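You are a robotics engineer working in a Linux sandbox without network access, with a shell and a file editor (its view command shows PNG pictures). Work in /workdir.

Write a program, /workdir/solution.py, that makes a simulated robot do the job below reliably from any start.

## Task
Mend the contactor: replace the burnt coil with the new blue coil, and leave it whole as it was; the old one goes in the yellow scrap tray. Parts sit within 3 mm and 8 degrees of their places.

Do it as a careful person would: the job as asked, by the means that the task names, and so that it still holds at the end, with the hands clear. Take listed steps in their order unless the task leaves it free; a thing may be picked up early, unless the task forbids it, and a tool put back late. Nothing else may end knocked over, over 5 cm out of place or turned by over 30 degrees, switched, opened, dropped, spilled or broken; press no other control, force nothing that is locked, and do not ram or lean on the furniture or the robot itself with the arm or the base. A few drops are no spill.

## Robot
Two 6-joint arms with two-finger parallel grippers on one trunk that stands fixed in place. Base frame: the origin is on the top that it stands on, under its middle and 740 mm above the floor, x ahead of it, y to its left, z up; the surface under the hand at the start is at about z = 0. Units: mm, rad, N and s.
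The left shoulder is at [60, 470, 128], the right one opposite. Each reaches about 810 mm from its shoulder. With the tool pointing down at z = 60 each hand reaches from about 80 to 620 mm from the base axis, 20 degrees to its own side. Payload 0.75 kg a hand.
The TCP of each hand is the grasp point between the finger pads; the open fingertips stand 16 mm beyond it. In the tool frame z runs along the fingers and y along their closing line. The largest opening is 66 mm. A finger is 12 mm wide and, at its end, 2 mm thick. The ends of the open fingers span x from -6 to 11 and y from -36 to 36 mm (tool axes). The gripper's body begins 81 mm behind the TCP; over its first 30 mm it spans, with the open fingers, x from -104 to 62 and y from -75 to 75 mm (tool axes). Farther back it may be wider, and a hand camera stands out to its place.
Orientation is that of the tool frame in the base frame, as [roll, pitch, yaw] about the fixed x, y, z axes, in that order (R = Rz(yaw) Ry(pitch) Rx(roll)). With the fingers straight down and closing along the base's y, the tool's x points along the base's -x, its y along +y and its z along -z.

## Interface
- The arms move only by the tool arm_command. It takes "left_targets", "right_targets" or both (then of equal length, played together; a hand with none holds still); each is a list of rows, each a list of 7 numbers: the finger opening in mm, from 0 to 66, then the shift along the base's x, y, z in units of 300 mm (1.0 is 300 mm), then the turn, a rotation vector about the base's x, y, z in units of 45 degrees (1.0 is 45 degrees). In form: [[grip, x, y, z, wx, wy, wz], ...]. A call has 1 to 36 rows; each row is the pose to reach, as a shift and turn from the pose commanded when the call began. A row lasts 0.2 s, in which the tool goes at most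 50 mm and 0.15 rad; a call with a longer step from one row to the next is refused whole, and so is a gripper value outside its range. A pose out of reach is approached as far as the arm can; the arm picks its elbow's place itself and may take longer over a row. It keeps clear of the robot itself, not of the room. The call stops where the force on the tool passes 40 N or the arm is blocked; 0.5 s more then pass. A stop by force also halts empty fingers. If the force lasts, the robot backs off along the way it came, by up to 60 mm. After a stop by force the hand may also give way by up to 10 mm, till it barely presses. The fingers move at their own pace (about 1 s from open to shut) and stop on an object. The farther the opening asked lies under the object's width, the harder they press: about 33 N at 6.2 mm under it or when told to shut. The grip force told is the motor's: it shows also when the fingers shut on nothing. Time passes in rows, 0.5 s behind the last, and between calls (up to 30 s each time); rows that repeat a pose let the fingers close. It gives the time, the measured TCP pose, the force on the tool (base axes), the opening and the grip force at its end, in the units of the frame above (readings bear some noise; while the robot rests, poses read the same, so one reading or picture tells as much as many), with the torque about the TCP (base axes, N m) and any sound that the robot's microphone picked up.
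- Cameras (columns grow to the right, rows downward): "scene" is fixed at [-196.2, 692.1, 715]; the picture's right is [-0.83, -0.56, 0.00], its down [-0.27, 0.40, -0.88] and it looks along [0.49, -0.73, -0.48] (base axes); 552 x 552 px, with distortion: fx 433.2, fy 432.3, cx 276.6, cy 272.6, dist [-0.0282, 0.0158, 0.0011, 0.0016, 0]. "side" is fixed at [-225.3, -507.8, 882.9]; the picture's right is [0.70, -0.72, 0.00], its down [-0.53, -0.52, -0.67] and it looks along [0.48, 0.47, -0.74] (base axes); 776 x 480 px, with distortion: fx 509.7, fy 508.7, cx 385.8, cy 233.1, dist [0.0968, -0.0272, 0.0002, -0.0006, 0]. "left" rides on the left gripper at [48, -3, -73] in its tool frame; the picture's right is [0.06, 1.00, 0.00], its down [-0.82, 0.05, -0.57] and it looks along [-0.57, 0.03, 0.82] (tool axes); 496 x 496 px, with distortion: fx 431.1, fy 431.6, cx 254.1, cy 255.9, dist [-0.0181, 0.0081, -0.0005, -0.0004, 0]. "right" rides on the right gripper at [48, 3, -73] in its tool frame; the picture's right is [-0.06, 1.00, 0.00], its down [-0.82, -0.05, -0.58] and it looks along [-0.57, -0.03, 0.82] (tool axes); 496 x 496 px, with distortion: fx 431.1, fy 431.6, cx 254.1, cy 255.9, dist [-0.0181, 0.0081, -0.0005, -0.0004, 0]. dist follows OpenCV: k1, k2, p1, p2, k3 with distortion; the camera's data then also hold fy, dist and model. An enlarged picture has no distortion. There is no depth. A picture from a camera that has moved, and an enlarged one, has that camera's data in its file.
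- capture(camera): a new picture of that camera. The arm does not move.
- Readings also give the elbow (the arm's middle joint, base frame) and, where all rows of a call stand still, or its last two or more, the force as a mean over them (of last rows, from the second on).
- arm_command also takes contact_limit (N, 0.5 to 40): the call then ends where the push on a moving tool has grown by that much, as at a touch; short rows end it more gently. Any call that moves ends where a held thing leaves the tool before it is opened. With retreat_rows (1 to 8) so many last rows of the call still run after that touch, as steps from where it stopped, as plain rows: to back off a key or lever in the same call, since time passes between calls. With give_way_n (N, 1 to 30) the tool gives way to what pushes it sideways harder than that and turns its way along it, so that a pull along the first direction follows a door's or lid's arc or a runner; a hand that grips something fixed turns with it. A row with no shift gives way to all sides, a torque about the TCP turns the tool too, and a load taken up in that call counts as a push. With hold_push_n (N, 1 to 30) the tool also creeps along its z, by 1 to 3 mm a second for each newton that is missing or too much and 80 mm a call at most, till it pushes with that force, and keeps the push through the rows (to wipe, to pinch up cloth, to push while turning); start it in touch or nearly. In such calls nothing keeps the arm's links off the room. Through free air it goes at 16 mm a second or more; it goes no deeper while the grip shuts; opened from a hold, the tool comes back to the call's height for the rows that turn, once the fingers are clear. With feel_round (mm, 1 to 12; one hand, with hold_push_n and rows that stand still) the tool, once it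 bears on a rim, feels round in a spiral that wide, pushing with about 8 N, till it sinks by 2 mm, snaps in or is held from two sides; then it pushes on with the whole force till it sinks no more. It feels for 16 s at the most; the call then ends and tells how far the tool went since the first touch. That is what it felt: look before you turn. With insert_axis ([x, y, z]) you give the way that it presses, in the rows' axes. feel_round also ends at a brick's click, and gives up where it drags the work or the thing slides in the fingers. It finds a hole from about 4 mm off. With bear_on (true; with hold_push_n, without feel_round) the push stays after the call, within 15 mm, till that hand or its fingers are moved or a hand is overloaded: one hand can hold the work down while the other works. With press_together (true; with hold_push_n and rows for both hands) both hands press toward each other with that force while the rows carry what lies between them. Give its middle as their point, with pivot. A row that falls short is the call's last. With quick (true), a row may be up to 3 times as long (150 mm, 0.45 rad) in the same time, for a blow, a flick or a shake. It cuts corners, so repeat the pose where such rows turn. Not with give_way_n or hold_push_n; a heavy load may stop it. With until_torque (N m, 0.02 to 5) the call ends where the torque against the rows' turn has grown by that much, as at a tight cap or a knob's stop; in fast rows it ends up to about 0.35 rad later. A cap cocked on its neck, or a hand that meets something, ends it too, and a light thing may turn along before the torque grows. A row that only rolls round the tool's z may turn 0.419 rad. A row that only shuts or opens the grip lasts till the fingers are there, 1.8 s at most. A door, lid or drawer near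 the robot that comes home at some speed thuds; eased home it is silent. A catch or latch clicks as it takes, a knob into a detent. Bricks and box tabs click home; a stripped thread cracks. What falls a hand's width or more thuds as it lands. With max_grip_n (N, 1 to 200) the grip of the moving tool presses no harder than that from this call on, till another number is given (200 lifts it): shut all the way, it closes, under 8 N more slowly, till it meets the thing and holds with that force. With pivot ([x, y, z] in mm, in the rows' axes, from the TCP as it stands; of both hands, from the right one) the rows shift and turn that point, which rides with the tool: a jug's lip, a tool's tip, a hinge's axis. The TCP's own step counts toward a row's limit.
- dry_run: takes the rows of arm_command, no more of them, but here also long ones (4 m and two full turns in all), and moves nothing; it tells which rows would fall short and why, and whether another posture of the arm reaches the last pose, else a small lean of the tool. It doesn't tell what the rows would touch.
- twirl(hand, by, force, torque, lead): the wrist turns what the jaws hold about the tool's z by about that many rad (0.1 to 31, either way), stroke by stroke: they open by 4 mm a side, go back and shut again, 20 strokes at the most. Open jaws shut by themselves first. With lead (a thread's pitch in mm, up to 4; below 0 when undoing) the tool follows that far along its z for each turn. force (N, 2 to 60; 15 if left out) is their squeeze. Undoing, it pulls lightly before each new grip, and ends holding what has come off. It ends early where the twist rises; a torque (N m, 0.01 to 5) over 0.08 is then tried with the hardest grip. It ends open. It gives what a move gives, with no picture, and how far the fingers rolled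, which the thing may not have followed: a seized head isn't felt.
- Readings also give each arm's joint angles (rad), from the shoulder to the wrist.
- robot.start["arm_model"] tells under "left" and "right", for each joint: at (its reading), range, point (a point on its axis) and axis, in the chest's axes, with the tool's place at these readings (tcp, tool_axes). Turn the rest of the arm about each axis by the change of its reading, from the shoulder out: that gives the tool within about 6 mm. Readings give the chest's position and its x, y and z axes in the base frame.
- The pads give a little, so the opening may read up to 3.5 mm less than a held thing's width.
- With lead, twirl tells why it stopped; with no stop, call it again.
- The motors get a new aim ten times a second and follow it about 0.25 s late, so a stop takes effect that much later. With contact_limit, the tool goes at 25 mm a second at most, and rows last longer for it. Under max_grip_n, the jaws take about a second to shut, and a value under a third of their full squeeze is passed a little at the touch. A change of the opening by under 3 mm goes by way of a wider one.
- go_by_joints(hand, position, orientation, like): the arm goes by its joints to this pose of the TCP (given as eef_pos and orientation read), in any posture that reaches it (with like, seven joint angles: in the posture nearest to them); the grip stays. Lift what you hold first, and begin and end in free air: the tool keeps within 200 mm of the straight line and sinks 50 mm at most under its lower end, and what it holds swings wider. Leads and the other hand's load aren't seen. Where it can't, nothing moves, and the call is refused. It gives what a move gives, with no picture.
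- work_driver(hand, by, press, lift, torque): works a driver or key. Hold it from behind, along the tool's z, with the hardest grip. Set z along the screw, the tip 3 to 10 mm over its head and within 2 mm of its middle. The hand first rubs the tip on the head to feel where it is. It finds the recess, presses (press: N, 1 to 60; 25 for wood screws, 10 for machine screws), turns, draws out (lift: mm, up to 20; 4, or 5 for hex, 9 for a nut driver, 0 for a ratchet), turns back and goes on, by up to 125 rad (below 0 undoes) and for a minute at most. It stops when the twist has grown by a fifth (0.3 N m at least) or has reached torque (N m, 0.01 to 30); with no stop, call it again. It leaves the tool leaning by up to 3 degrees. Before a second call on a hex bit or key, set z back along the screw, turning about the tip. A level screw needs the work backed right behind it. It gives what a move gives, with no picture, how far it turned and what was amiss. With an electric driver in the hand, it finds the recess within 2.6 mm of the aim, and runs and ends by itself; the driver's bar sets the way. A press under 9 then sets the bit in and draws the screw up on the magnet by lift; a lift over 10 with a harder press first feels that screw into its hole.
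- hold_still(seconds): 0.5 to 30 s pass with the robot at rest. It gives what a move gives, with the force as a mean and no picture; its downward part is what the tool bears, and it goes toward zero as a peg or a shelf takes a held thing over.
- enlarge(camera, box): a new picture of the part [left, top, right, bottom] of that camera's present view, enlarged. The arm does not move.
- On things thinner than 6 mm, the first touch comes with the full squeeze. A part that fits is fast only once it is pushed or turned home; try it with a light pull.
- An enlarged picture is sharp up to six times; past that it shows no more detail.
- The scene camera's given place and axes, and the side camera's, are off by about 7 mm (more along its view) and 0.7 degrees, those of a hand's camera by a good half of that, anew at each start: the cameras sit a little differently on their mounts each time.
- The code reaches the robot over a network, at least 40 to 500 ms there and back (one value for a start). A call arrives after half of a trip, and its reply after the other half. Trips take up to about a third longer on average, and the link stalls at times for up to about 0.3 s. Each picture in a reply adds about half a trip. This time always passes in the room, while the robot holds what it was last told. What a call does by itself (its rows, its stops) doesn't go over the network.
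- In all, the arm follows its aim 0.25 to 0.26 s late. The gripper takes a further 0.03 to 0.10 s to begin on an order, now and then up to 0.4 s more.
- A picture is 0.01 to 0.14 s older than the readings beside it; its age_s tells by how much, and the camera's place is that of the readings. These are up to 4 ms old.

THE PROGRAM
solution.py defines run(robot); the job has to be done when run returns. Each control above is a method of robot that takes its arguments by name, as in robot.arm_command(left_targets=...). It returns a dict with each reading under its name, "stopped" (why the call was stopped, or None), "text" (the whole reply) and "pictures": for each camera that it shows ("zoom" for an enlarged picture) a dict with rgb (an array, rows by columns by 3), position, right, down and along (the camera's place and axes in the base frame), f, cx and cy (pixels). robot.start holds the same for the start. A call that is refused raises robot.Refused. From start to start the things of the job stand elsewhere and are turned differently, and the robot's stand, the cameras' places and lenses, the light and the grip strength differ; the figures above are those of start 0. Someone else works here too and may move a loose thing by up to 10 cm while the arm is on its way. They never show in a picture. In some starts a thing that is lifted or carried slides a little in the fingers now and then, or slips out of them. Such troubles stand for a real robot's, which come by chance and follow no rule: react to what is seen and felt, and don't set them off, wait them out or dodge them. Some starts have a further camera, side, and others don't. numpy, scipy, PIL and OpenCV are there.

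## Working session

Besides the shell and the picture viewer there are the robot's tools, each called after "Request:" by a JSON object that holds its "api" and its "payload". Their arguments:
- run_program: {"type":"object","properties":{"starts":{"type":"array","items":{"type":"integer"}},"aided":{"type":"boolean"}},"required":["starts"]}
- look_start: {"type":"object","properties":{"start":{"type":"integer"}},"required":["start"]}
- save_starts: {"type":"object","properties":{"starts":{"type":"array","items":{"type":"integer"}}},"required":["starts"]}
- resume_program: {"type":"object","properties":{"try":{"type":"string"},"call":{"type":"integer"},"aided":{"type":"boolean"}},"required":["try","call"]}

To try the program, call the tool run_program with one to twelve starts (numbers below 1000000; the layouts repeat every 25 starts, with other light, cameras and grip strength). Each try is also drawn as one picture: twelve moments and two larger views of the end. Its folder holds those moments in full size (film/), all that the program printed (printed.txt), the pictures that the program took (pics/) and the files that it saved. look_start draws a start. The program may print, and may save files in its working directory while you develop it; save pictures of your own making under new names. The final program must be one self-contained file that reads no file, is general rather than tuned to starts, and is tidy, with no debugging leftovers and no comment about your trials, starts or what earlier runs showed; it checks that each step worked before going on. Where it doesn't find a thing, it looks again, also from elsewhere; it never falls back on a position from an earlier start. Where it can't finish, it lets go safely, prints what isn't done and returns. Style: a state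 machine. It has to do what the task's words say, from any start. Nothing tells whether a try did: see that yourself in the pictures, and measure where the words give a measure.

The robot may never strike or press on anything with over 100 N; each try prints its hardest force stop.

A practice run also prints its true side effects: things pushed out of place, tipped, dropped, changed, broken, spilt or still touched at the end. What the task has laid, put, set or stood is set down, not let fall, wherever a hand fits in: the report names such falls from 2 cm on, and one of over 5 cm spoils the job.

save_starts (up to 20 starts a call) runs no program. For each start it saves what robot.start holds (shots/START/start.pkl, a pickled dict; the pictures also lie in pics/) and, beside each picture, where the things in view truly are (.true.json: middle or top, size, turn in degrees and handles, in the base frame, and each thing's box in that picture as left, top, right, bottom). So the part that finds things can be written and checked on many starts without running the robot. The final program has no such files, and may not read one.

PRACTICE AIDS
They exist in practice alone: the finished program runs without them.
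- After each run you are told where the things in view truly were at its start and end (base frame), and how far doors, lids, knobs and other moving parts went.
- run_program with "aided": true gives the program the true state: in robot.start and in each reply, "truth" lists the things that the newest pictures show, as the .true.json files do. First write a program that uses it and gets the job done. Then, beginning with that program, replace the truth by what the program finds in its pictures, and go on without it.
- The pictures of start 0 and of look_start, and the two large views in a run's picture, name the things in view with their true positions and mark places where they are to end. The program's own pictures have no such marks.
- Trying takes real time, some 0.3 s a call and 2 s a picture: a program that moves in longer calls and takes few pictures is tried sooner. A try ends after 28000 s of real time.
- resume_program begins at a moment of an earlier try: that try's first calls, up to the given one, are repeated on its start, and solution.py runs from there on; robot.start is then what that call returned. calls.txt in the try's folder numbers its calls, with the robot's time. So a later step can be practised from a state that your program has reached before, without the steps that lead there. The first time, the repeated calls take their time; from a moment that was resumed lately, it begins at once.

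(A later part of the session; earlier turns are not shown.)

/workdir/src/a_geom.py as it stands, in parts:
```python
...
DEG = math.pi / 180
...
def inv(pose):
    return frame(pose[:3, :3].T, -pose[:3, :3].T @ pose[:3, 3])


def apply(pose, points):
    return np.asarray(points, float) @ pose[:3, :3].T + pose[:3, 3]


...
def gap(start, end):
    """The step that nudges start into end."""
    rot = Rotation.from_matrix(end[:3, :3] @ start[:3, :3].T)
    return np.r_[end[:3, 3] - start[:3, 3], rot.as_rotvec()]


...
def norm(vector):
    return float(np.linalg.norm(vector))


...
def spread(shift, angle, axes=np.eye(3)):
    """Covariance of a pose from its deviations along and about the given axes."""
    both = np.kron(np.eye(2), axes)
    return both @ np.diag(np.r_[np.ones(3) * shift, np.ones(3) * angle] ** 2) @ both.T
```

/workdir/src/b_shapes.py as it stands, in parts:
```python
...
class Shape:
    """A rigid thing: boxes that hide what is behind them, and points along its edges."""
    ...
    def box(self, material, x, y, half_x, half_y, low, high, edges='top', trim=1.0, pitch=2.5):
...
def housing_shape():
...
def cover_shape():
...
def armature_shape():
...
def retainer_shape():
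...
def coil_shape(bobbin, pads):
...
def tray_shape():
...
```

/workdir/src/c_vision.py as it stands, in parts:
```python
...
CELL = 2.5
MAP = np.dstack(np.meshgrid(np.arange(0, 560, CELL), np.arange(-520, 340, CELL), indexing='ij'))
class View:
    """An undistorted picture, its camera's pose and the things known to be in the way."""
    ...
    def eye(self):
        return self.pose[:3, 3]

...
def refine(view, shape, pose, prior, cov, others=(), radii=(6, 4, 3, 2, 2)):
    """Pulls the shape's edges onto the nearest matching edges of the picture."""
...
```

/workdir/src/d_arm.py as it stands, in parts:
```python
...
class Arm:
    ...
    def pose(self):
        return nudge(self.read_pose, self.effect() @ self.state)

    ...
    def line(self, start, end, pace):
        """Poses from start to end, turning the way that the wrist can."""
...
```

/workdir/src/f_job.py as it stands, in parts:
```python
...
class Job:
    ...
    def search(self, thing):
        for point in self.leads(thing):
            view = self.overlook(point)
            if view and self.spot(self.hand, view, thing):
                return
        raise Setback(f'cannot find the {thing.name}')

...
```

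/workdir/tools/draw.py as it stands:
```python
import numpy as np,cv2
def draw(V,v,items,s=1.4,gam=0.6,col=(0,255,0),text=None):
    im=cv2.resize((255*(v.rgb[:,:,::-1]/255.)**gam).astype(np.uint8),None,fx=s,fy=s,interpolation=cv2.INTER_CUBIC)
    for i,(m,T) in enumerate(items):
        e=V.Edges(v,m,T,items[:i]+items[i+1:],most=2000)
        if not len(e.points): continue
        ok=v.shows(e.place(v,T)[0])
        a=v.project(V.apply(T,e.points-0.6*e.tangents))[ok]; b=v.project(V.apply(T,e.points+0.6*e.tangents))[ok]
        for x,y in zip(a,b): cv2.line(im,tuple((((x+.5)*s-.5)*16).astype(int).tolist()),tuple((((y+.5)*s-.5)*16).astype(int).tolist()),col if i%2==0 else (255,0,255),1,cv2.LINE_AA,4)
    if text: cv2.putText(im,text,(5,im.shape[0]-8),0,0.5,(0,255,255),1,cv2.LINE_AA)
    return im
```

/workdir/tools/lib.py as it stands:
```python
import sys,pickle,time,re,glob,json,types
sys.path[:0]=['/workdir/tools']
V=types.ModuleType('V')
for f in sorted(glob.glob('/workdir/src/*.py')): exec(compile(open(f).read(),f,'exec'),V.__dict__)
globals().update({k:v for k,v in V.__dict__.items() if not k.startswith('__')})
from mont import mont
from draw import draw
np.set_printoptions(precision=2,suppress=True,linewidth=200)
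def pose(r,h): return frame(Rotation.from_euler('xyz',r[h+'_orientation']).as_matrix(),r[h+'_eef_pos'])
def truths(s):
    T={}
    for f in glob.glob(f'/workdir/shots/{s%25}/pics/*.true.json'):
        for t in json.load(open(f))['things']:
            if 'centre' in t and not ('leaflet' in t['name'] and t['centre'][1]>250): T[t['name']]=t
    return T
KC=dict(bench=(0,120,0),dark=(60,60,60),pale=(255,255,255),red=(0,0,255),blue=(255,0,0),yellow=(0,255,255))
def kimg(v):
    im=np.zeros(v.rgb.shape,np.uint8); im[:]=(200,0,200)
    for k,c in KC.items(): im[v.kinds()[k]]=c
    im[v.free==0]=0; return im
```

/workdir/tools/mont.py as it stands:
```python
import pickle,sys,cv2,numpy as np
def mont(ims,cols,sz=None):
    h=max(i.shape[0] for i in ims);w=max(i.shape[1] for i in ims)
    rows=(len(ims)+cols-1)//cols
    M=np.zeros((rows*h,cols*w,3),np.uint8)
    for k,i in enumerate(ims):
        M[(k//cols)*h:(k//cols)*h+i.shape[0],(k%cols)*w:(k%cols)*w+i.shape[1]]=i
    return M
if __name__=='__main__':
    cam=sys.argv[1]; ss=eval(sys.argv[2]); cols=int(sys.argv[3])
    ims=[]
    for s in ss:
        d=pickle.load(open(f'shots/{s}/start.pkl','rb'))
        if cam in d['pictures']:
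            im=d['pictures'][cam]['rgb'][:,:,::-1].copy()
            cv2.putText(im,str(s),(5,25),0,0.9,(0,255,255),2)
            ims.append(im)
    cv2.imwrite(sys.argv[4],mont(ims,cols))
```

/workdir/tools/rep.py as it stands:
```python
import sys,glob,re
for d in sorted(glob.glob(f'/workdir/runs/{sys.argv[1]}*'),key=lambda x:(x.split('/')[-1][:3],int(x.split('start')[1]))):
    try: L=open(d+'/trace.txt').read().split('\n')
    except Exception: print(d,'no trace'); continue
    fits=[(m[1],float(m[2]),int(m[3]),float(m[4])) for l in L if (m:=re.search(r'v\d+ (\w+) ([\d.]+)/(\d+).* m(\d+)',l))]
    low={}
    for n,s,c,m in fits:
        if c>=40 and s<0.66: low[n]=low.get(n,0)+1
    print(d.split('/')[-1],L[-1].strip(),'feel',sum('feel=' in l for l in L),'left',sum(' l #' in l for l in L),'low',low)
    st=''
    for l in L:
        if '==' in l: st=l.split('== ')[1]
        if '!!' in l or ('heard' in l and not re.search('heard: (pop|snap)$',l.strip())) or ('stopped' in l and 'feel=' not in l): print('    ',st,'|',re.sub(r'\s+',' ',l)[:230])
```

```bash
cd /workdir; python tools/rep.py 010
```

```text
010_start1 964.3 cpu 178 pictures 188 feel 0 left 2 low {'new': 1, 'tray': 7, 'burnt': 1}
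     SCRAP burnt coil |  263.4 !! Setback('cannot find the scrap tray')
     SCRAP burnt coil |  367.6 !! Setback('cannot find the scrap tray')
     SCRAP burnt coil |  482.9 !! Setback('cannot set the burnt coil down in the tray')
     SCRAP burnt coil |  604.1 !! Setback('cannot find the scrap tray')
     SCRAP burnt coil |  714.8 !! Setback('cannot find the scrap tray')
     SCRAP burnt coil |  822.4 !! Setback('cannot find the scrap tray')
     SCRAP burnt coil |  936.0 !! Setback('cannot find the scrap tray')
     PARK burnt coil |  936.0 !! Setback('no bare place for the burnt coil')
     PARK burnt coil |  936.0 !! Setback('no bare place for the burnt coil')
     PARK burnt coil |  936.0 !! Setback('no bare place for the burnt coil')
     PARK burnt coil |  936.0 !! Setback('no bare place for the burnt coil')
010_start2 506.9 cpu 119 pictures 123 feel 0 left 15 low {'tray': 3, 'burnt': 8}
     SCRAP burnt coil |  206.8 !! Setback('cannot find the scrap tray')
     SCRAP burnt coil |  284.3 !! Setback('cannot find the scrap tray')
     SCRAP burnt coil |  340.4 r #227 follow n6 g0 (125.2 -255.3 218.7 y22.7 t0.6) o0.0 F [ 0.2 -0.3 -0.9] stopped in row 6 (right hand): the held thing left the tool; the commanded pose is now the measured one heard: thud
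     SCRAP burnt coil |  340.4 !! Setback('the burnt coil slipped out of the fingers')
     SCRAP burnt coil |  409.4 !! Setback('cannot set the burnt coil down in the tray')
     PARK new coil |  475.9 !! Setback('no bare place for the new coil')
     PARK new coil |  475.9 !! Setback('no bare place for the new coil')
     PARK new coil |  475.9 !! Setback('no bare place for the new coil')
     PARK new coil |  475.9 !! Setback('no bare place for the new coil')
     PARK new coil |  475.9 !! Setback('no bare place for the new coil')
     PARK new coil |  475.9 !! Setback('no bare place for the new coil')
     PARK new coil |  475.9 !! Setback('no bare place for the new coil')
     PARK new coil |  475.9 !! Setback('no bare place for the new coil')
     PARK new coil |  475.9 !! Setback('no bare place for the new coil')
     PARK new coil |  475.9 !! Setback('no bare place for the new coil')
     PARK new coil |  475.9 !! Setback('no bare place for the new coil')
010_start3 329.8 cpu 75 pictures 79 feel 1 left 1 low {'fingers': 1}
010_start5 531.2 cpu 112 pictures 102 feel 0 left 18 low {'tray': 15, 'housing': 1}
     SCRAP burnt coil |  233.0 !! Setback('cannot find the scrap tray')
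     SCRAP burnt coil |  329.6 !! Setback('cannot find the scrap tray')
     SCRAP burnt coil |  415.6 !! Setback('cannot find the scrap tray')
     PARK new coil |  497.0 !! Setback('no bare place for the new coil')
     PARK new coil |  497.0 !! Setback('no bare place for the new coil')
     PARK new coil |  497.0 !! Setback('no bare place for the new coil')
     PARK new coil |  497.0 !! Setback('no bare place for the new coil')
     PARK new coil |  497.0 !! Setback('no bare place for the new coil')
     PARK new coil |  497.0 !! Setback('no bare place for the new coil')
     PARK new coil |  497.0 !! Setback('no bare place for the new coil')
     PARK new coil |  497.0 !! Setback('no bare place for the new coil')
     PARK new coil |  497.0 !! Setback('no bare place for the new coil')
     PARK new coil |  497.0 !! Setback('no bare place for the new coil')
     PARK new coil |  497.0 !! Setback('no bare place for the new coil')
010_start7 468.4 cpu 116 pictures 77 feel 0 left 17 low {'whole': 1, 'housing': 19, 'cover': 86}
     PARK arc cover |  67.5 r #30 follow n12 g0 (248.0 -20.1 129.9 y-90.5 t0.4) o0.0 F [-2.4 -4.6 -0.9] stopped in row 2 (right hand): the held thing left the tool; the commanded pose is now the measured one 
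     PARK arc cover |  67.5 !! Setback('the arc cover slipped out of the fingers')
     FIND arc cover |  180.6 !! Setback('cannot find the arc cover')
     FIND arc cover |  379.9 !! Setback('cannot find the arc cover')
     FIND arc cover |  438.3 !! Setback('no hand can reach the arc cover')
     FIND arc cover |  443.9 !! Setback('no hand can reach the arc cover')
     FIND arc cover |  447.0 !! Setback('no hand can reach the arc cover')
     FIND arc cover |  450.2 !! Setback('no hand can reach the arc cover')
     FIND arc cover |  453.3 !! Setback('no hand can reach the arc cover')
     FIND arc cover |  456.4 !! Setback('no hand can reach the arc cover')
     FIND arc cover |  458.9 !! Setback('no hand can reach the arc cover')
     FIND arc cover |  461.5 !! Setback('no hand can reach the arc cover')
010_start9 781.6 cpu 244 pictures 174 feel 0 left 1 low {'new': 2, 'retainer': 3, 'tray': 4, 'burnt': 301}
     PARK retainer |  126.9 !! Setback('cannot make out the retainer in the fingers')
     SCRAP burnt coil |  214.2 !! Setback('cannot find the scrap tray')
     SCRAP burnt coil |  295.1 !! Setback('cannot find the scrap tray')
     SCRAP burnt coil |  390.6 !! Setback('cannot find the scrap tray')
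     PARK burnt coil |  397.9 r #264 follow n15 g0 (332.8 -124.8 146.8 y-89.8 t3.5) o0.0 F [-0.5 0. -0.7] stopped in row 15 (right hand): the held thing left the tool; the commanded pose is now the measured one heard: thud
     PARK burnt coil |  397.9 !! Setback('the burnt coil slipped out of the fingers')
     GRASP burnt coil |  437.0 r #286 follow n5 g66 (255.3 -133.6 73.4 y-91.0 t28.3) o66.0 F [ 1.2 2.1 -1.3] stopped in row 5 (right hand): the force on the tool passed its limit at 40 N (the readings are from after the stop); the commanded pose is now t
     GRASP burnt coil |  437.0 !! Setback('the right arm was stopped: stopped in row 5 (right hand): the force on the tool passed its limit at 40 N (the readings are from after the stop); the commanded pose is now the measured one')
     GRASP burnt coil |  445.2 !! Setback('the burnt coil is no longer under the hand')
     FIND burnt coil |  538.9 !! Setback('cannot get a close look at the burnt coil')
     FIND burnt coil |  655.4 !! Setback('cannot get a close look at the burnt coil')
     GRASP burnt coil |  735.8 r #459 follow n5 g66 (257.2 -133.8 68.3 y-90.5 t28.0) o66.0 F [ 1.8 2.1 -2.3] stopped in row 5 (right hand): the force on the tool passed its limit at 40 N (the readings are from after the stop); the commanded pose is now t
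     GRASP burnt coil |  735.8 !! Setback('the right arm was stopped: stopped in row 5 (right hand): the force on the tool passed its limit at 40 N (the readings are from after the stop); the commanded pose is now the measured one')
     FIND burnt coil |  770.5 !! Setback('no hand can reach the burnt coil')
     FIND burnt coil |  775.0 !! Setback('no hand can reach the burnt coil')
010_start12 703.4 cpu 200 pictures 152 feel 0 left 15 low {'retainer': 1, 'burnt': 287}
     SCRAP burnt coil |  260.7 r #156 follow n5 g0 (217.2 -240.8 226.6 y-0.9 t0.2) o0.3 F [-1.2 -1.2 -2.1] stopped in row 5 (right hand): the held thing left the tool; the commanded pose is now the measured one heard: thud
     SCRAP burnt coil |  260.7 !! Setback('the burnt coil slipped out of the fingers')
     SCRAP burnt coil |  314.8 r #194 follow n9 g0 (397.6 -310.5 219.5 y-31.6 t0.2) o0.0 F [3.4 1.9 1.1] stopped in row 9 (right hand): the held thing left the tool; the commanded pose is now the measured one heard: thud
     SCRAP burnt coil |  314.8 !! Setback('the burnt coil slipped out of the fingers')
     FIND burnt coil |  455.4 !! Setback('cannot get a close look at the burnt coil')
     FIND burnt coil |  548.9 !! Setback('cannot find the burnt coil')
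     FIND burnt coil |  610.9 !! Setback('cannot get a close look at the burnt coil')
     FIND burnt coil |  681.0 !! Setback('no hand can reach the burnt coil')
     FIND burnt coil |  686.1 !! Setback('no hand can reach the burnt coil')
     FIND burnt coil |  688.7 !! Setback('no hand can reach the burnt coil')
     FIND burnt coil |  691.3 !! Setback('no hand can reach the burnt coil')
     FIND burnt coil |  694.1 !! Setback('no hand can reach the burnt coil')
     FIND burnt coil |  696.7 !! Setback('no hand can reach the burnt coil')
010_start16 362.1 cpu 76 pictures 78 feel 1 left 1 low {'new': 1}
```

```bash
cd /workdir && cat > tools/show.py <<'EOF'
from lib import *
# show.py run cols scale n[:name] ...
SH=dict(housing=housing_shape(),cover=cover_shape(),armature=armature_shape(),retainer=retainer_shape(),burnt=coil_shape('burnt','steel'),new=coil_shape('blue','brass'),tray=tray_shape())
def load(run): return pickle.load(open(glob.glob(f'/workdir/runs/{run}')[0]+'/log.pkl','rb'))
def view(L,n,f=None):
    d=L['views'][n]; F=[x for x in L['fits'] if x['n']==n]; f=f or (F[-1] if F else None); T=f['cam'] if f else np.eye(4)
    v=View(dict(rgb=cv2.imdecode(d['jpg'],1),f=d['focal'][0],fy=d['focal'][1],cx=d['centre'][0],cy=d['centre'][1],right=T[:3,0],down=T[:3,1],along=T[:3,2],position=T[:3,3]))
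    if f: v.free=np.unpackbits(f['free'])[:v.free.size].reshape(v.free.shape).copy()
    return v
if __name__=='__main__':
    ims=[]
    for a in sys.argv[3:]:
        if 'start' in a: L=load(a); continue
        n,_,name=a.partition(':'); n=int(n); F=[x for x in L['fits'] if x['n']==n and x['name']==name]
        f=max(F,key=lambda x:x['sup']*x['count']) if F else None; v=view(L,n,f)
        ims.append(draw(V,v,[(SH[name],f['pose'])] if f else [],float(sys.argv[2]),0.75,text=f"{a} "+(f"{f['sup']:.2f}/{f['count']}" if f else '')))
    cv2.imwrite('/workdir/view/a.png',mont(ims,int(sys.argv[1])))
EOF
grep -E "tray [0-9]" runs/010_start1/trace.txt | head -8;  grep -E "tray [0-9]" runs/010_start5/trace.txt | head -6; for s in 2 9 12; do echo start $s; grep -E "v[0-9]+ (burnt|retainer|armature|cover) |LIFT|!!" runs/010_start$s/trace.txt | awk '/LIFT/{p=1} /!!/{print; if(/slipped/) p=0; next} p' | awk '/LIFT|!!/ || $(NF-2)>1.5 || $(NF-1)>1.5' | cut -c1-110 | head -22; done; grep -B8 -m1 '!!' runs/010_start7/trace.txt | cut -c1-130
```

```text
  26.9    v5 tray 0.90/162 (204.8 -256.9 -4.1 y87.9 t0.1) d 6.5 2.1 m5
 206.9    v31 tray 1.00/38 (201.9 -258.4 -1.0 y87.9 t0.2) d 3.4 0.2 m2
 309.4    v52 tray 1.00/37 (202.0 -258.5 -0.9 y87.9 t0.1) d 3.4 0.1 m1
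 421.6    v74 tray 1.00/34 (202.7 -255.6 -1.4 y86.8 t0.1) d 2.8 1.1 m2
 440.8    v80 tray 0.65/55 (203.2 -253.2 -0.4 y83.0 t0.1) d 6.9 7.0 m4
 445.2    v81 tray 0.95/37 (205.6 -254.8 -0.3 y87.9 t0.0) d 2.9 4.9 m2
 461.8    v87 tray 0.59/57 (203.4 -253.5 -0.4 y83.1 t0.1) d 6.6 6.9 m4
 461.8    v87 tray 0.87/43 (191.1 -265.0 0.0 y177.6 t0.0) d 12.4 2.4 m6
  22.4    v5 tray 0.90/134 (147.2 -287.1 -4.8 y66.2 t0.1) d 5.2 3.8 m6
 182.2    v32 tray 0.44/41 (144.9 -286.1 -0.0 y68.4 t0.0) d 2.5 2.2 m0
 199.6    v39 tray 0.14/51 (141.6 -274.2 0.0 y10.1 t0.0) d 1.7 0.1 m0
 199.6    v39 tray 0.20/44 (146.1 -273.8 -0.2 y100.1 t0.0) d 6.2 0.1 m2
 204.8    v40 tray 0.43/68 (142.5 -295.4 0.6 y78.8 t0.1) d 16.5 1.2 m10
 204.8    v40 tray 0.31/68 (135.1 -303.4 0.6 y171.2 t0.1) d 16.3 1.2 m10
start 2
  46.2 == LIFT arc cover
  79.5 == LIFT armature
  81.3    v18 armature 0.78/195 (238.4 -67.6 76.7 y-89.9 t0.3) d 3.2 1.1 m5
 115.9 == LIFT retainer
 154.0 == LIFT burnt coil
 156.9    v30 burnt 0.81/137 (238.6 -65.8 53.7 y-90.0 t0.4) d 3.3 1.3 m5
 203.9    v44 burnt 0.93/140 (233.2 8.1 189.1 y-97.7 t2.4) d 2.9 1.5 m4
 206.8 !! Setback('cannot find the scrap tray')
 233.6 == LIFT burnt coil
 269.6    v61 burnt 0.83/141 (240.8 -81.3 178.9 y-128.3 t1.7) d 4.9 1.0 m11
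 284.3 !! Setback('cannot find the scrap tray')
 293.5    v66 burnt 0.90/142 (330.5 18.9 46.4 y-0.4 t1.9) d 3.9 0.5 m7
 313.7 == LIFT burnt coil
 315.4    v70 burnt 0.83/142 (329.1 17.4 7.2 y0.3 t0.8) d 6.1 0.2 m17
 340.4 !! Setback('the burnt coil slipped out of the fingers')
 358.6 == LIFT burnt coil
 360.2    v85 burnt 0.86/139 (204.0 -288.1 23.6 y9.9 t0.3) d 1.8 0.6 m2
 409.4 !! Setback('cannot set the burnt coil down in the tray')
 435.3 == LIFT burnt coil
 474.2 == LIFT new coil
 475.9 !! Setback('no bare place for the new coil')
 475.9 !! Setback('no bare place for the new coil')
start 9
  43.7 == LIFT arc cover
  80.1 == LIFT armature
  81.9    v19 armature 0.75/194 (243.2 -73.3 75.1 y-90.9 t1.3) d 2.2 0.2 m2
 113.2 == LIFT retainer
 126.9 !! Setback('cannot make out the retainer in the fingers')
 156.3 == LIFT burnt coil
 194.0    v43 burnt 0.97/142 (381.6 -322.8 185.6 y-95.8 t0.6) d 5.4 0.6 m13
 214.2 !! Setback('cannot find the scrap tray')
 243.2 == LIFT burnt coil
 262.1    v60 burnt 0.95/142 (203.7 -225.9 187.1 y-66.2 t2.0) d 5.7 1.5 m15
 292.2    v68 burnt 0.89/145 (234.9 3.7 185.6 y-95.3 t4.0) d 5.6 1.0 m14
 295.1 !! Setback('cannot find the scrap tray')
 322.1 == LIFT burnt coil
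 364.9    v88 burnt 0.97/142 (271.5 -417.3 186.9 y-67.0 t0.8) d 5.1 1.2 m12
 368.5    v89 burnt 0.96/144 (387.7 -320.7 183.4 y-67.2 t2.2) d 4.8 0.5 m10
 390.6 !! Setback('cannot find the scrap tray')
 397.9 !! Setback('the burnt coil slipped out of the fingers')
 437.0 !! Setback('the right arm was stopped: stopped in row 5 (right hand): the force on the tool passed its 
 445.2 !! Setback('the burnt coil is no longer under the hand')
 538.9 !! Setback('cannot get a close look at the burnt coil')
 655.4 !! Setback('cannot get a close look at the burnt coil')
 735.8 !! Setback('the right arm was stopped: stopped in row 5 (right hand): the force on the tool passed its 
start 12
  51.6 == LIFT arc cover
  53.1    v13 cover 0.84/238 (250.8 -25.1 89.6 y-90.5 t1.2) d 1.8 0.3 m2
  88.8 == LIFT armature
  90.8    v19 armature 0.79/190 (251.1 -25.2 75.0 y-90.8 t0.8) d 2.7 0.5 m4
 108.8    v21 armature 0.72/190 (345.5 -386.3 1.3 y-90.5 t1.2) d 7.6 1.5 m26
 130.2 == LIFT retainer
 142.6    v27 retainer 0.64/124 (106.4 79.4 32.0 y-90.1 t0.6) d 3.0 0.6 m4
 165.7 == LIFT burnt coil
 194.0    v40 burnt 0.92/142 (140.3 -222.0 189.7 y28.0 t1.3) d 3.6 1.0 m6
 205.3    v42 burnt 0.96/144 (277.7 -413.8 185.0 y-31.7 t1.6) d 5.5 1.1 m14
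 260.7 !! Setback('the burnt coil slipped out of the fingers')
 279.6 == LIFT burnt coil
 281.3    v65 burnt 0.89/139 (232.9 -246.6 24.3 y4.6 t0.1) d 2.4 0.6 m3
 304.6    v74 burnt 0.89/141 (269.6 -56.6 190.3 y28.4 t0.1) d 3.5 0.6 m6
 311.2    v75 burnt 0.64/143 (279.6 -413.0 187.2 y-31.3 t2.5) d 6.5 2.0 m20
 314.8 !! Setback('the burnt coil slipped out of the fingers')
 455.4 !! Setback('cannot get a close look at the burnt coil')
 548.9 !! Setback('cannot find the burnt coil')
 610.9 !! Setback('cannot get a close look at the burnt coil')
 681.0 !! Setback('no hand can reach the burnt coil')
 686.1 !! Setback('no hand can reach the burnt coil')
 688.7 !! Setback('no hand can reach the burnt coil')
  56.6  r #26 set_fi n2 g0 (247.8 -17.9 101.8 y-90.0 t0.1) o53.3 F [-1.4 -1.   0.5]   heard: pop
  56.6 == LIFT arc cover
  58.4  r #27 follow n4 g0 (247.6 -18.9 111.0 y-90.0 t0.7) o53.3 F [ 0.9  2.1 -2. ]   
  58.4       TRUE grey arc cover [249.0, -21.0, 101.0] -90.0 1
  58.4    v11 cover 0.84/246 (247.4 -22.0 87.5 y-89.9 t0.7) d 1.6 0.2 m1
  58.4 == PARK arc cover
  66.3  r #29 follow n2 g0 (248.1 -18.9 124.9 y-90.0 t0.7) o54.5 F [-0.3  1.7 -2.6]   
  67.5  r #30 follow n12 g0 (248.0 -20.1 129.9 y-90.5 t0.4) o0.0 F [-2.4 -4.6 -0.9]  stopped in row 2 (right hand): the held thing
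  67.5 !! Setback('the arc cover slipped out of the fingers')
```

```bash
cd /workdir && cat > tools/hold.py <<'EOF'
from lib import *
# in-hand pose history in the camera frame, relative to the first fit of each carry
from show import load
for run in sys.argv[1:]:
    L=load(run); lines=L['lines']; print(run); held=None
    byn={}
    for f in L['fits']: byn.setdefault((f['n'],f['name']),[]).append(f)
    names={'arc cover':'cover','armature':'armature','retainer':'retainer','burnt coil':'burnt','new coil':'new'}
    out='';last=None
    for l in lines:
        t=float(l[:6]) if l[:6].strip().replace('.','').isdigit() else 0
        if '== LIFT' in l: held=names[l.split('LIFT ')[1]]; t0=t; last=None; out=f'  {held} @{t:.0f}:'; op=None
        elif held and (m:=re.search(r'v(\d+) '+held,l)):
            f=byn[(int(m[1]),held)][-1]
            H=inv(f['cam'])@f['pose']; P=inv(f['cam'])@f['prior'] if last is None else last
            g=gap(np.eye(4),inv(P)@H); last=H
            if norm(g[:3])>1.2 or norm(g[3:])>1.5*DEG: out+=f' [+{t-t0:.0f}s {g[0]:.1f},{g[1]:.1f},{g[2]:.1f} p{g[4]/DEG:.0f}]'
        elif held and 'slipped' in l: print(out,f'OUT +{t-t0:.0f}s'); held=None
        elif held and ' g66 ' in l: print(out,f'end +{t-t0:.0f}s'); held=None
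EOF
python tools/hold.py 010_start{1,2,3,5,7,9,12,16} 2>&1 | cut -c1-260; python tools/show.py 3 1.2 010_start1 31:tray 5:tray 010_start5 32:tray 010_start9 25:retainer 010_start12 27:retainer 21:armature
```

```text
010_start1
  cover @62: end +22s
  armature @104: end +23s
  retainer @150: end +22s
  burnt @196: end +90s
  burnt @299: [+64s -0.0,-0.1,-3.8 p0] end +87s
  burnt @410: [+2s 0.3,0.2,1.4 p-0] [+20s 0.2,-0.0,-4.9 p-0] [+39s 0.2,-0.0,-2.4 p-0] end +88s
  burnt @513: end +110s
  burnt @646: [+78s -0.0,-0.0,-2.2 p-0] end +86s
  burnt @756: [+2s -2.2,0.2,0.8 p1] [+50s 0.7,-0.1,-3.3 p-2] [+58s 0.6,-0.0,-3.7 p-2] end +84s
  burnt @866: [+2s -1.7,-0.1,2.5 p-0] [+11s 0.1,-0.1,-0.1 p0] [+51s 0.9,-0.1,-5.0 p-0] [+55s -1.2,-0.0,-1.2 p2] [+65s -0.1,0.1,-2.6 p0] end +91s
010_start2
  cover @46: end +15s
  armature @80: [+2s -1.6,-0.1,2.7 p1] end +18s
  retainer @116: end +18s
  burnt @154: [+3s -3.1,0.1,1.2 p1] [+50s 0.5,-0.1,-2.8 p-2] end +66s
  burnt @234: [+2s -0.9,0.2,1.1 p1] [+36s 0.1,-0.0,-4.9 p-1] [+60s 0.2,-0.1,-3.9 p-1] end +67s
  burnt @314: [+2s 0.2,0.1,-6.1 p-0] OUT +27s
  burnt @359: [+2s -1.3,0.2,1.3 p0] end +64s
  burnt @435: end +16s
  new @474: end +27s
010_start3
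  cover @41: end +18s
  armature @74: [+2s 0.5,0.1,1.5 p0] end +18s
  retainer @110: end +17s
  burnt @142: [+3s -1.6,0.1,0.8 p1] end +18s
  new @175: [+10s 0.3,0.1,0.1 p0] end +20s
  retainer @208: end +16s
  armature @241: [+28s -0.5,0.1,1.6 p7] [+36s 0.6,-0.1,-0.1 p-4] [+44s 0.4,-0.1,0.1 p-2] end +47s
  cover @305: [+2s -1.1,0.0,1.8 p0] end +16s
010_start5
  cover @50: [+2s -0.0,0.1,1.3 p0] end +19s
  armature @93: [+10s -0.1,-0.0,-2.8 p-0] end +18s
  retainer @132: [+2s 2.0,-0.0,-1.6 p-0] end +18s
  burnt @172: [+33s 0.1,-0.1,-2.4 p-0] end +77s
  burnt @265: [+2s 0.3,0.2,-1.3 p0] [+54s 0.0,-0.1,-5.3 p0] [+72s 0.1,-0.0,-2.6 p0] end +79s
  burnt @359: [+2s -0.3,0.2,2.3 p0] end +73s
  burnt @448: end +21s
  new @495: end +28s
010_start7
  cover @57: [+2s -0.2,-0.0,-1.6 p0] OUT +11s
010_start9
  cover @44: end +18s
  armature @80: [+2s -0.7,-0.1,2.1 p0] end +17s
  retainer @113: end +27s
  burnt @156: [+38s -0.2,-0.0,-5.4 p1] end +74s
  burnt @243: [+19s 0.6,-0.2,-5.6 p-1] [+49s 0.2,-0.1,-5.6 p-1] end +66s
  burnt @322: [+43s 0.5,0.0,-5.0 p-1] [+46s 0.0,-0.0,-4.8 p-1] OUT +76s
010_start12
  cover @52: [+2s -0.0,0.1,1.8 p-0] end +19s
  armature @89: [+2s -0.6,0.3,2.6 p0] [+20s 1.7,-0.0,-7.4 p-2] end +24s
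  retainer @130: [+12s 0.1,-0.1,-3.0 p0] end +19s
  burnt @166: [+28s 0.6,-0.1,-3.6 p-1] [+40s 0.2,-0.1,-5.5 p-1] OUT +95s
  burnt @280: [+2s 0.5,0.2,2.4 p-0] [+25s 0.1,0.0,-3.5 p-0] [+32s 1.1,-0.0,-6.5 p-2] OUT +35s
010_start16
  cover @45: [+2s 2.2,0.0,0.7 p-0] end +19s
  armature @80: [+12s -0.8,-0.0,-0.9 p1] end +18s
  retainer @118: end +18s
  burnt @152: end +21s
  new @195: end +30s
  retainer @240: end +22s
  armature @278: end +22s
  cover @320: [+18s 0.4,-0.1,-0.0 p-2] [+26s 0.3,-0.1,0.2 p-2] end +32s
```

View /workdir/view/a.png

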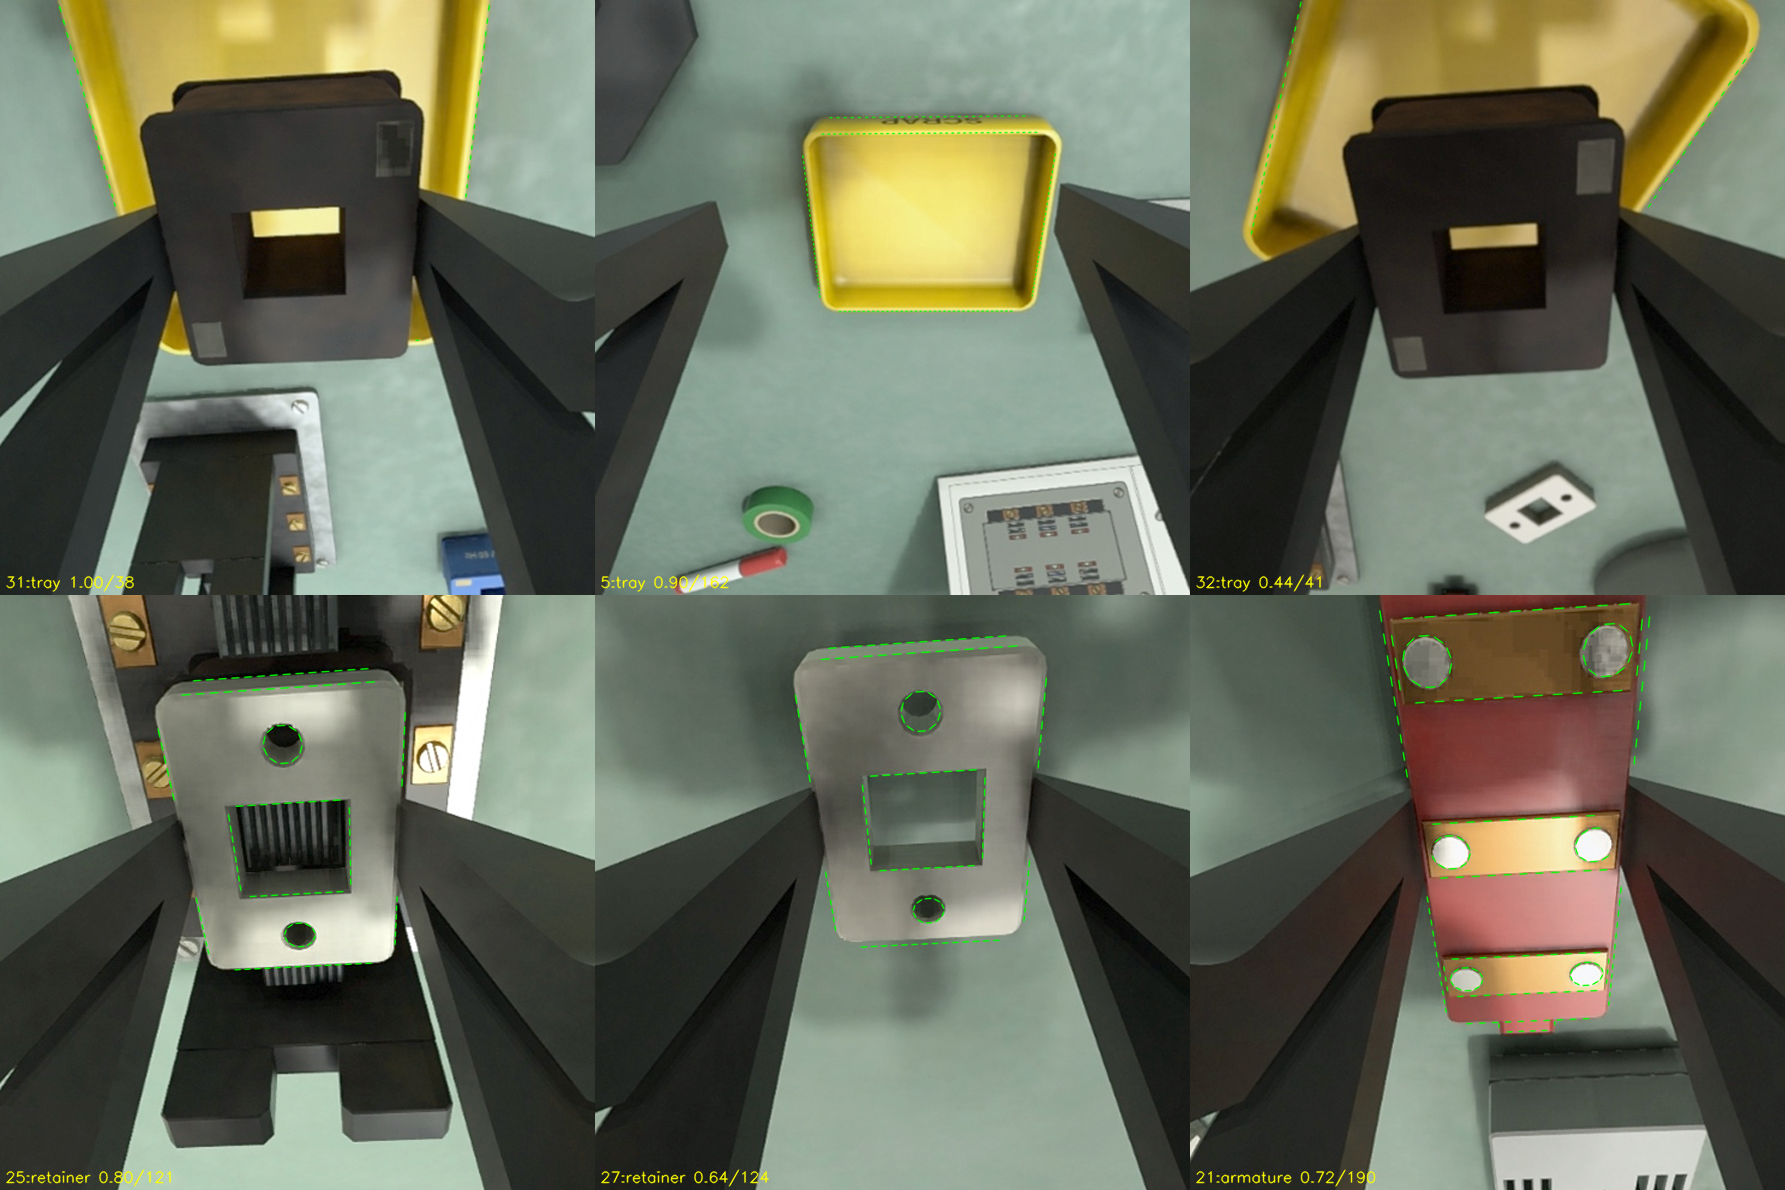

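```bash
cd /workdir && cat > tools/map.py <<'EOF'
from show import *
ims=[]
for run in sys.argv[1:]:
    R=load(run)['room']; im=np.dstack([R['bare']*150]*3).astype(np.uint8).copy()
    px=lambda P:np.int32((np.asarray(P)[...,:2]-MAP[0,0])/CELL)[...,::-1]
    cv2.polylines(im,[px(apply(R['housing'],[(75,50,0),(-75,50,0),(-75,-50,0),(75,-50,0)]))],True,(0,255,255))
    if R['leaflet'] is not None: cv2.polylines(im,[px(apply(R['leaflet'],[(0,e,0) for e in R['ends']]))],False,(0,0,255),2)
    im=cv2.resize(im[::-1,::-1],None,fx=1.5,fy=1.5); cv2.putText(im,run,(5,15),0,.5,(0,255,0)); ims.append(im)
cv2.imwrite('/workdir/view/a.png',mont(ims,3))
EOF
python tools/map.py 010_start{1,2,3,5,9,12}
cat > tools/t5.py <<'EOF'
from show import *
def tr(hx,hy,bx,by,top=30):
    s=Shape(); s.box('yellow',0,0,bx,by,0,4,'foot',12,2.5)
    for g in (-1,1):
        s.box('yellow',g*(hx-1.5),0,1.5,hy,top-6,top,''); s.box('yellow',0,g*(hy-1.5),hx,1.5,top-6,top,'')
        s.box('yellow',g*(bx-1.5),0,1.5,by,4,top-6,''); s.box('yellow',0,g*(by-1.5),bx,1.5,4,top-6,'')
        s.line((g*hx,-hy,top),(g*hx,hy,top),12,2); s.line((-hx,g*hy,top),(hx,g*hy,top),12,2)
    return s
obs=[]
for s in (1,2,3,5,7,9,12,16):
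    L=load(f'010_start{s}'); F=[f for f in L['fits'] if f['name']=='tray' and f['sup']>.8]
    obs+=[(view(L,f['n'],f),f) for f in F[:3]]
for p in [(65,55,65,55),(66,56,64,54),(67,57,63,53),(67,57,65,55),(68,58,64,54),(66,56,62,52),(66.5,56.5,64.5,54.5,29),(66,56,65,55)]:
    sh=tr(*p); r=[refine(v,sh,f['pose'],f['pose'],spread([5,5,5],.2*DEG+np.array([0,0,.05]))) for v,f in obs]
    print(p,np.mean([x.support for x in r]).round(3),np.mean([x.pose[2,3] for x in r]).round(1),np.array([x.pose[2,3] for x in r if x.count<100]))
EOF
python tools/t5.py
```

```text
(65, 55, 65, 55) 0.954 -1.5 [-1.12 -0.91  0.05 -0.13 -1.12 -0.85 -1.14 -0.77 -1.26 -1.31 -0.99 -0.92 -1.41 -0.6 ]
(66, 56, 64, 54) 0.956 -4.3 [-3.89 -3.64 -2.15 -2.45 -3.76 -3.18 -3.83 -3.45 -5.88 -3.89 -3.55 -3.47 -4.   -2.81]
(67, 57, 63, 53) 0.897 -6.4 [ -6.66  -6.36  -2.01  -3.    -6.39  -2.92  -6.57  -6.14 -10.49  -6.47  -6.11  -6.02  -6.6   -3.11]
(67, 57, 65, 55) 0.902 -6.3 [ -6.66  -6.36  -2.01  -3.    -6.39  -2.92  -6.57  -6.14 -10.49  -6.47  -6.11  -6.02  -6.6   -3.11]
(68, 58, 64, 54) 0.492 -4.8 [-1.74 -1.04 -0.14 -0.4  -0.01 -1.01 -1.14 -1.05 -2.57  0.17 -1.81 -1.89 -2.84 -5.25]
(66, 56, 62, 52) 0.944 -4.2 [-3.89 -3.64 -2.15 -2.45 -3.76 -3.18 -3.83 -3.45 -5.88 -3.89 -3.55 -3.47 -4.   -2.81]
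(66.5, 56.5, 64.5, 54.5, 29) 0.964 -4.7 [-4.28 -4.01 -2.29 -2.56 -4.08 -3.13 -4.19 -3.79 -7.22 -4.17 -3.84 -3.75 -4.31 -2.92]
(66, 56, 65, 55) 0.958 -4.4 [-3.89 -3.64 -2.15 -2.45 -3.76 -3.18 -3.83 -3.45 -5.88 -3.89 -3.55 -3.47 -4.   -2.81]
```

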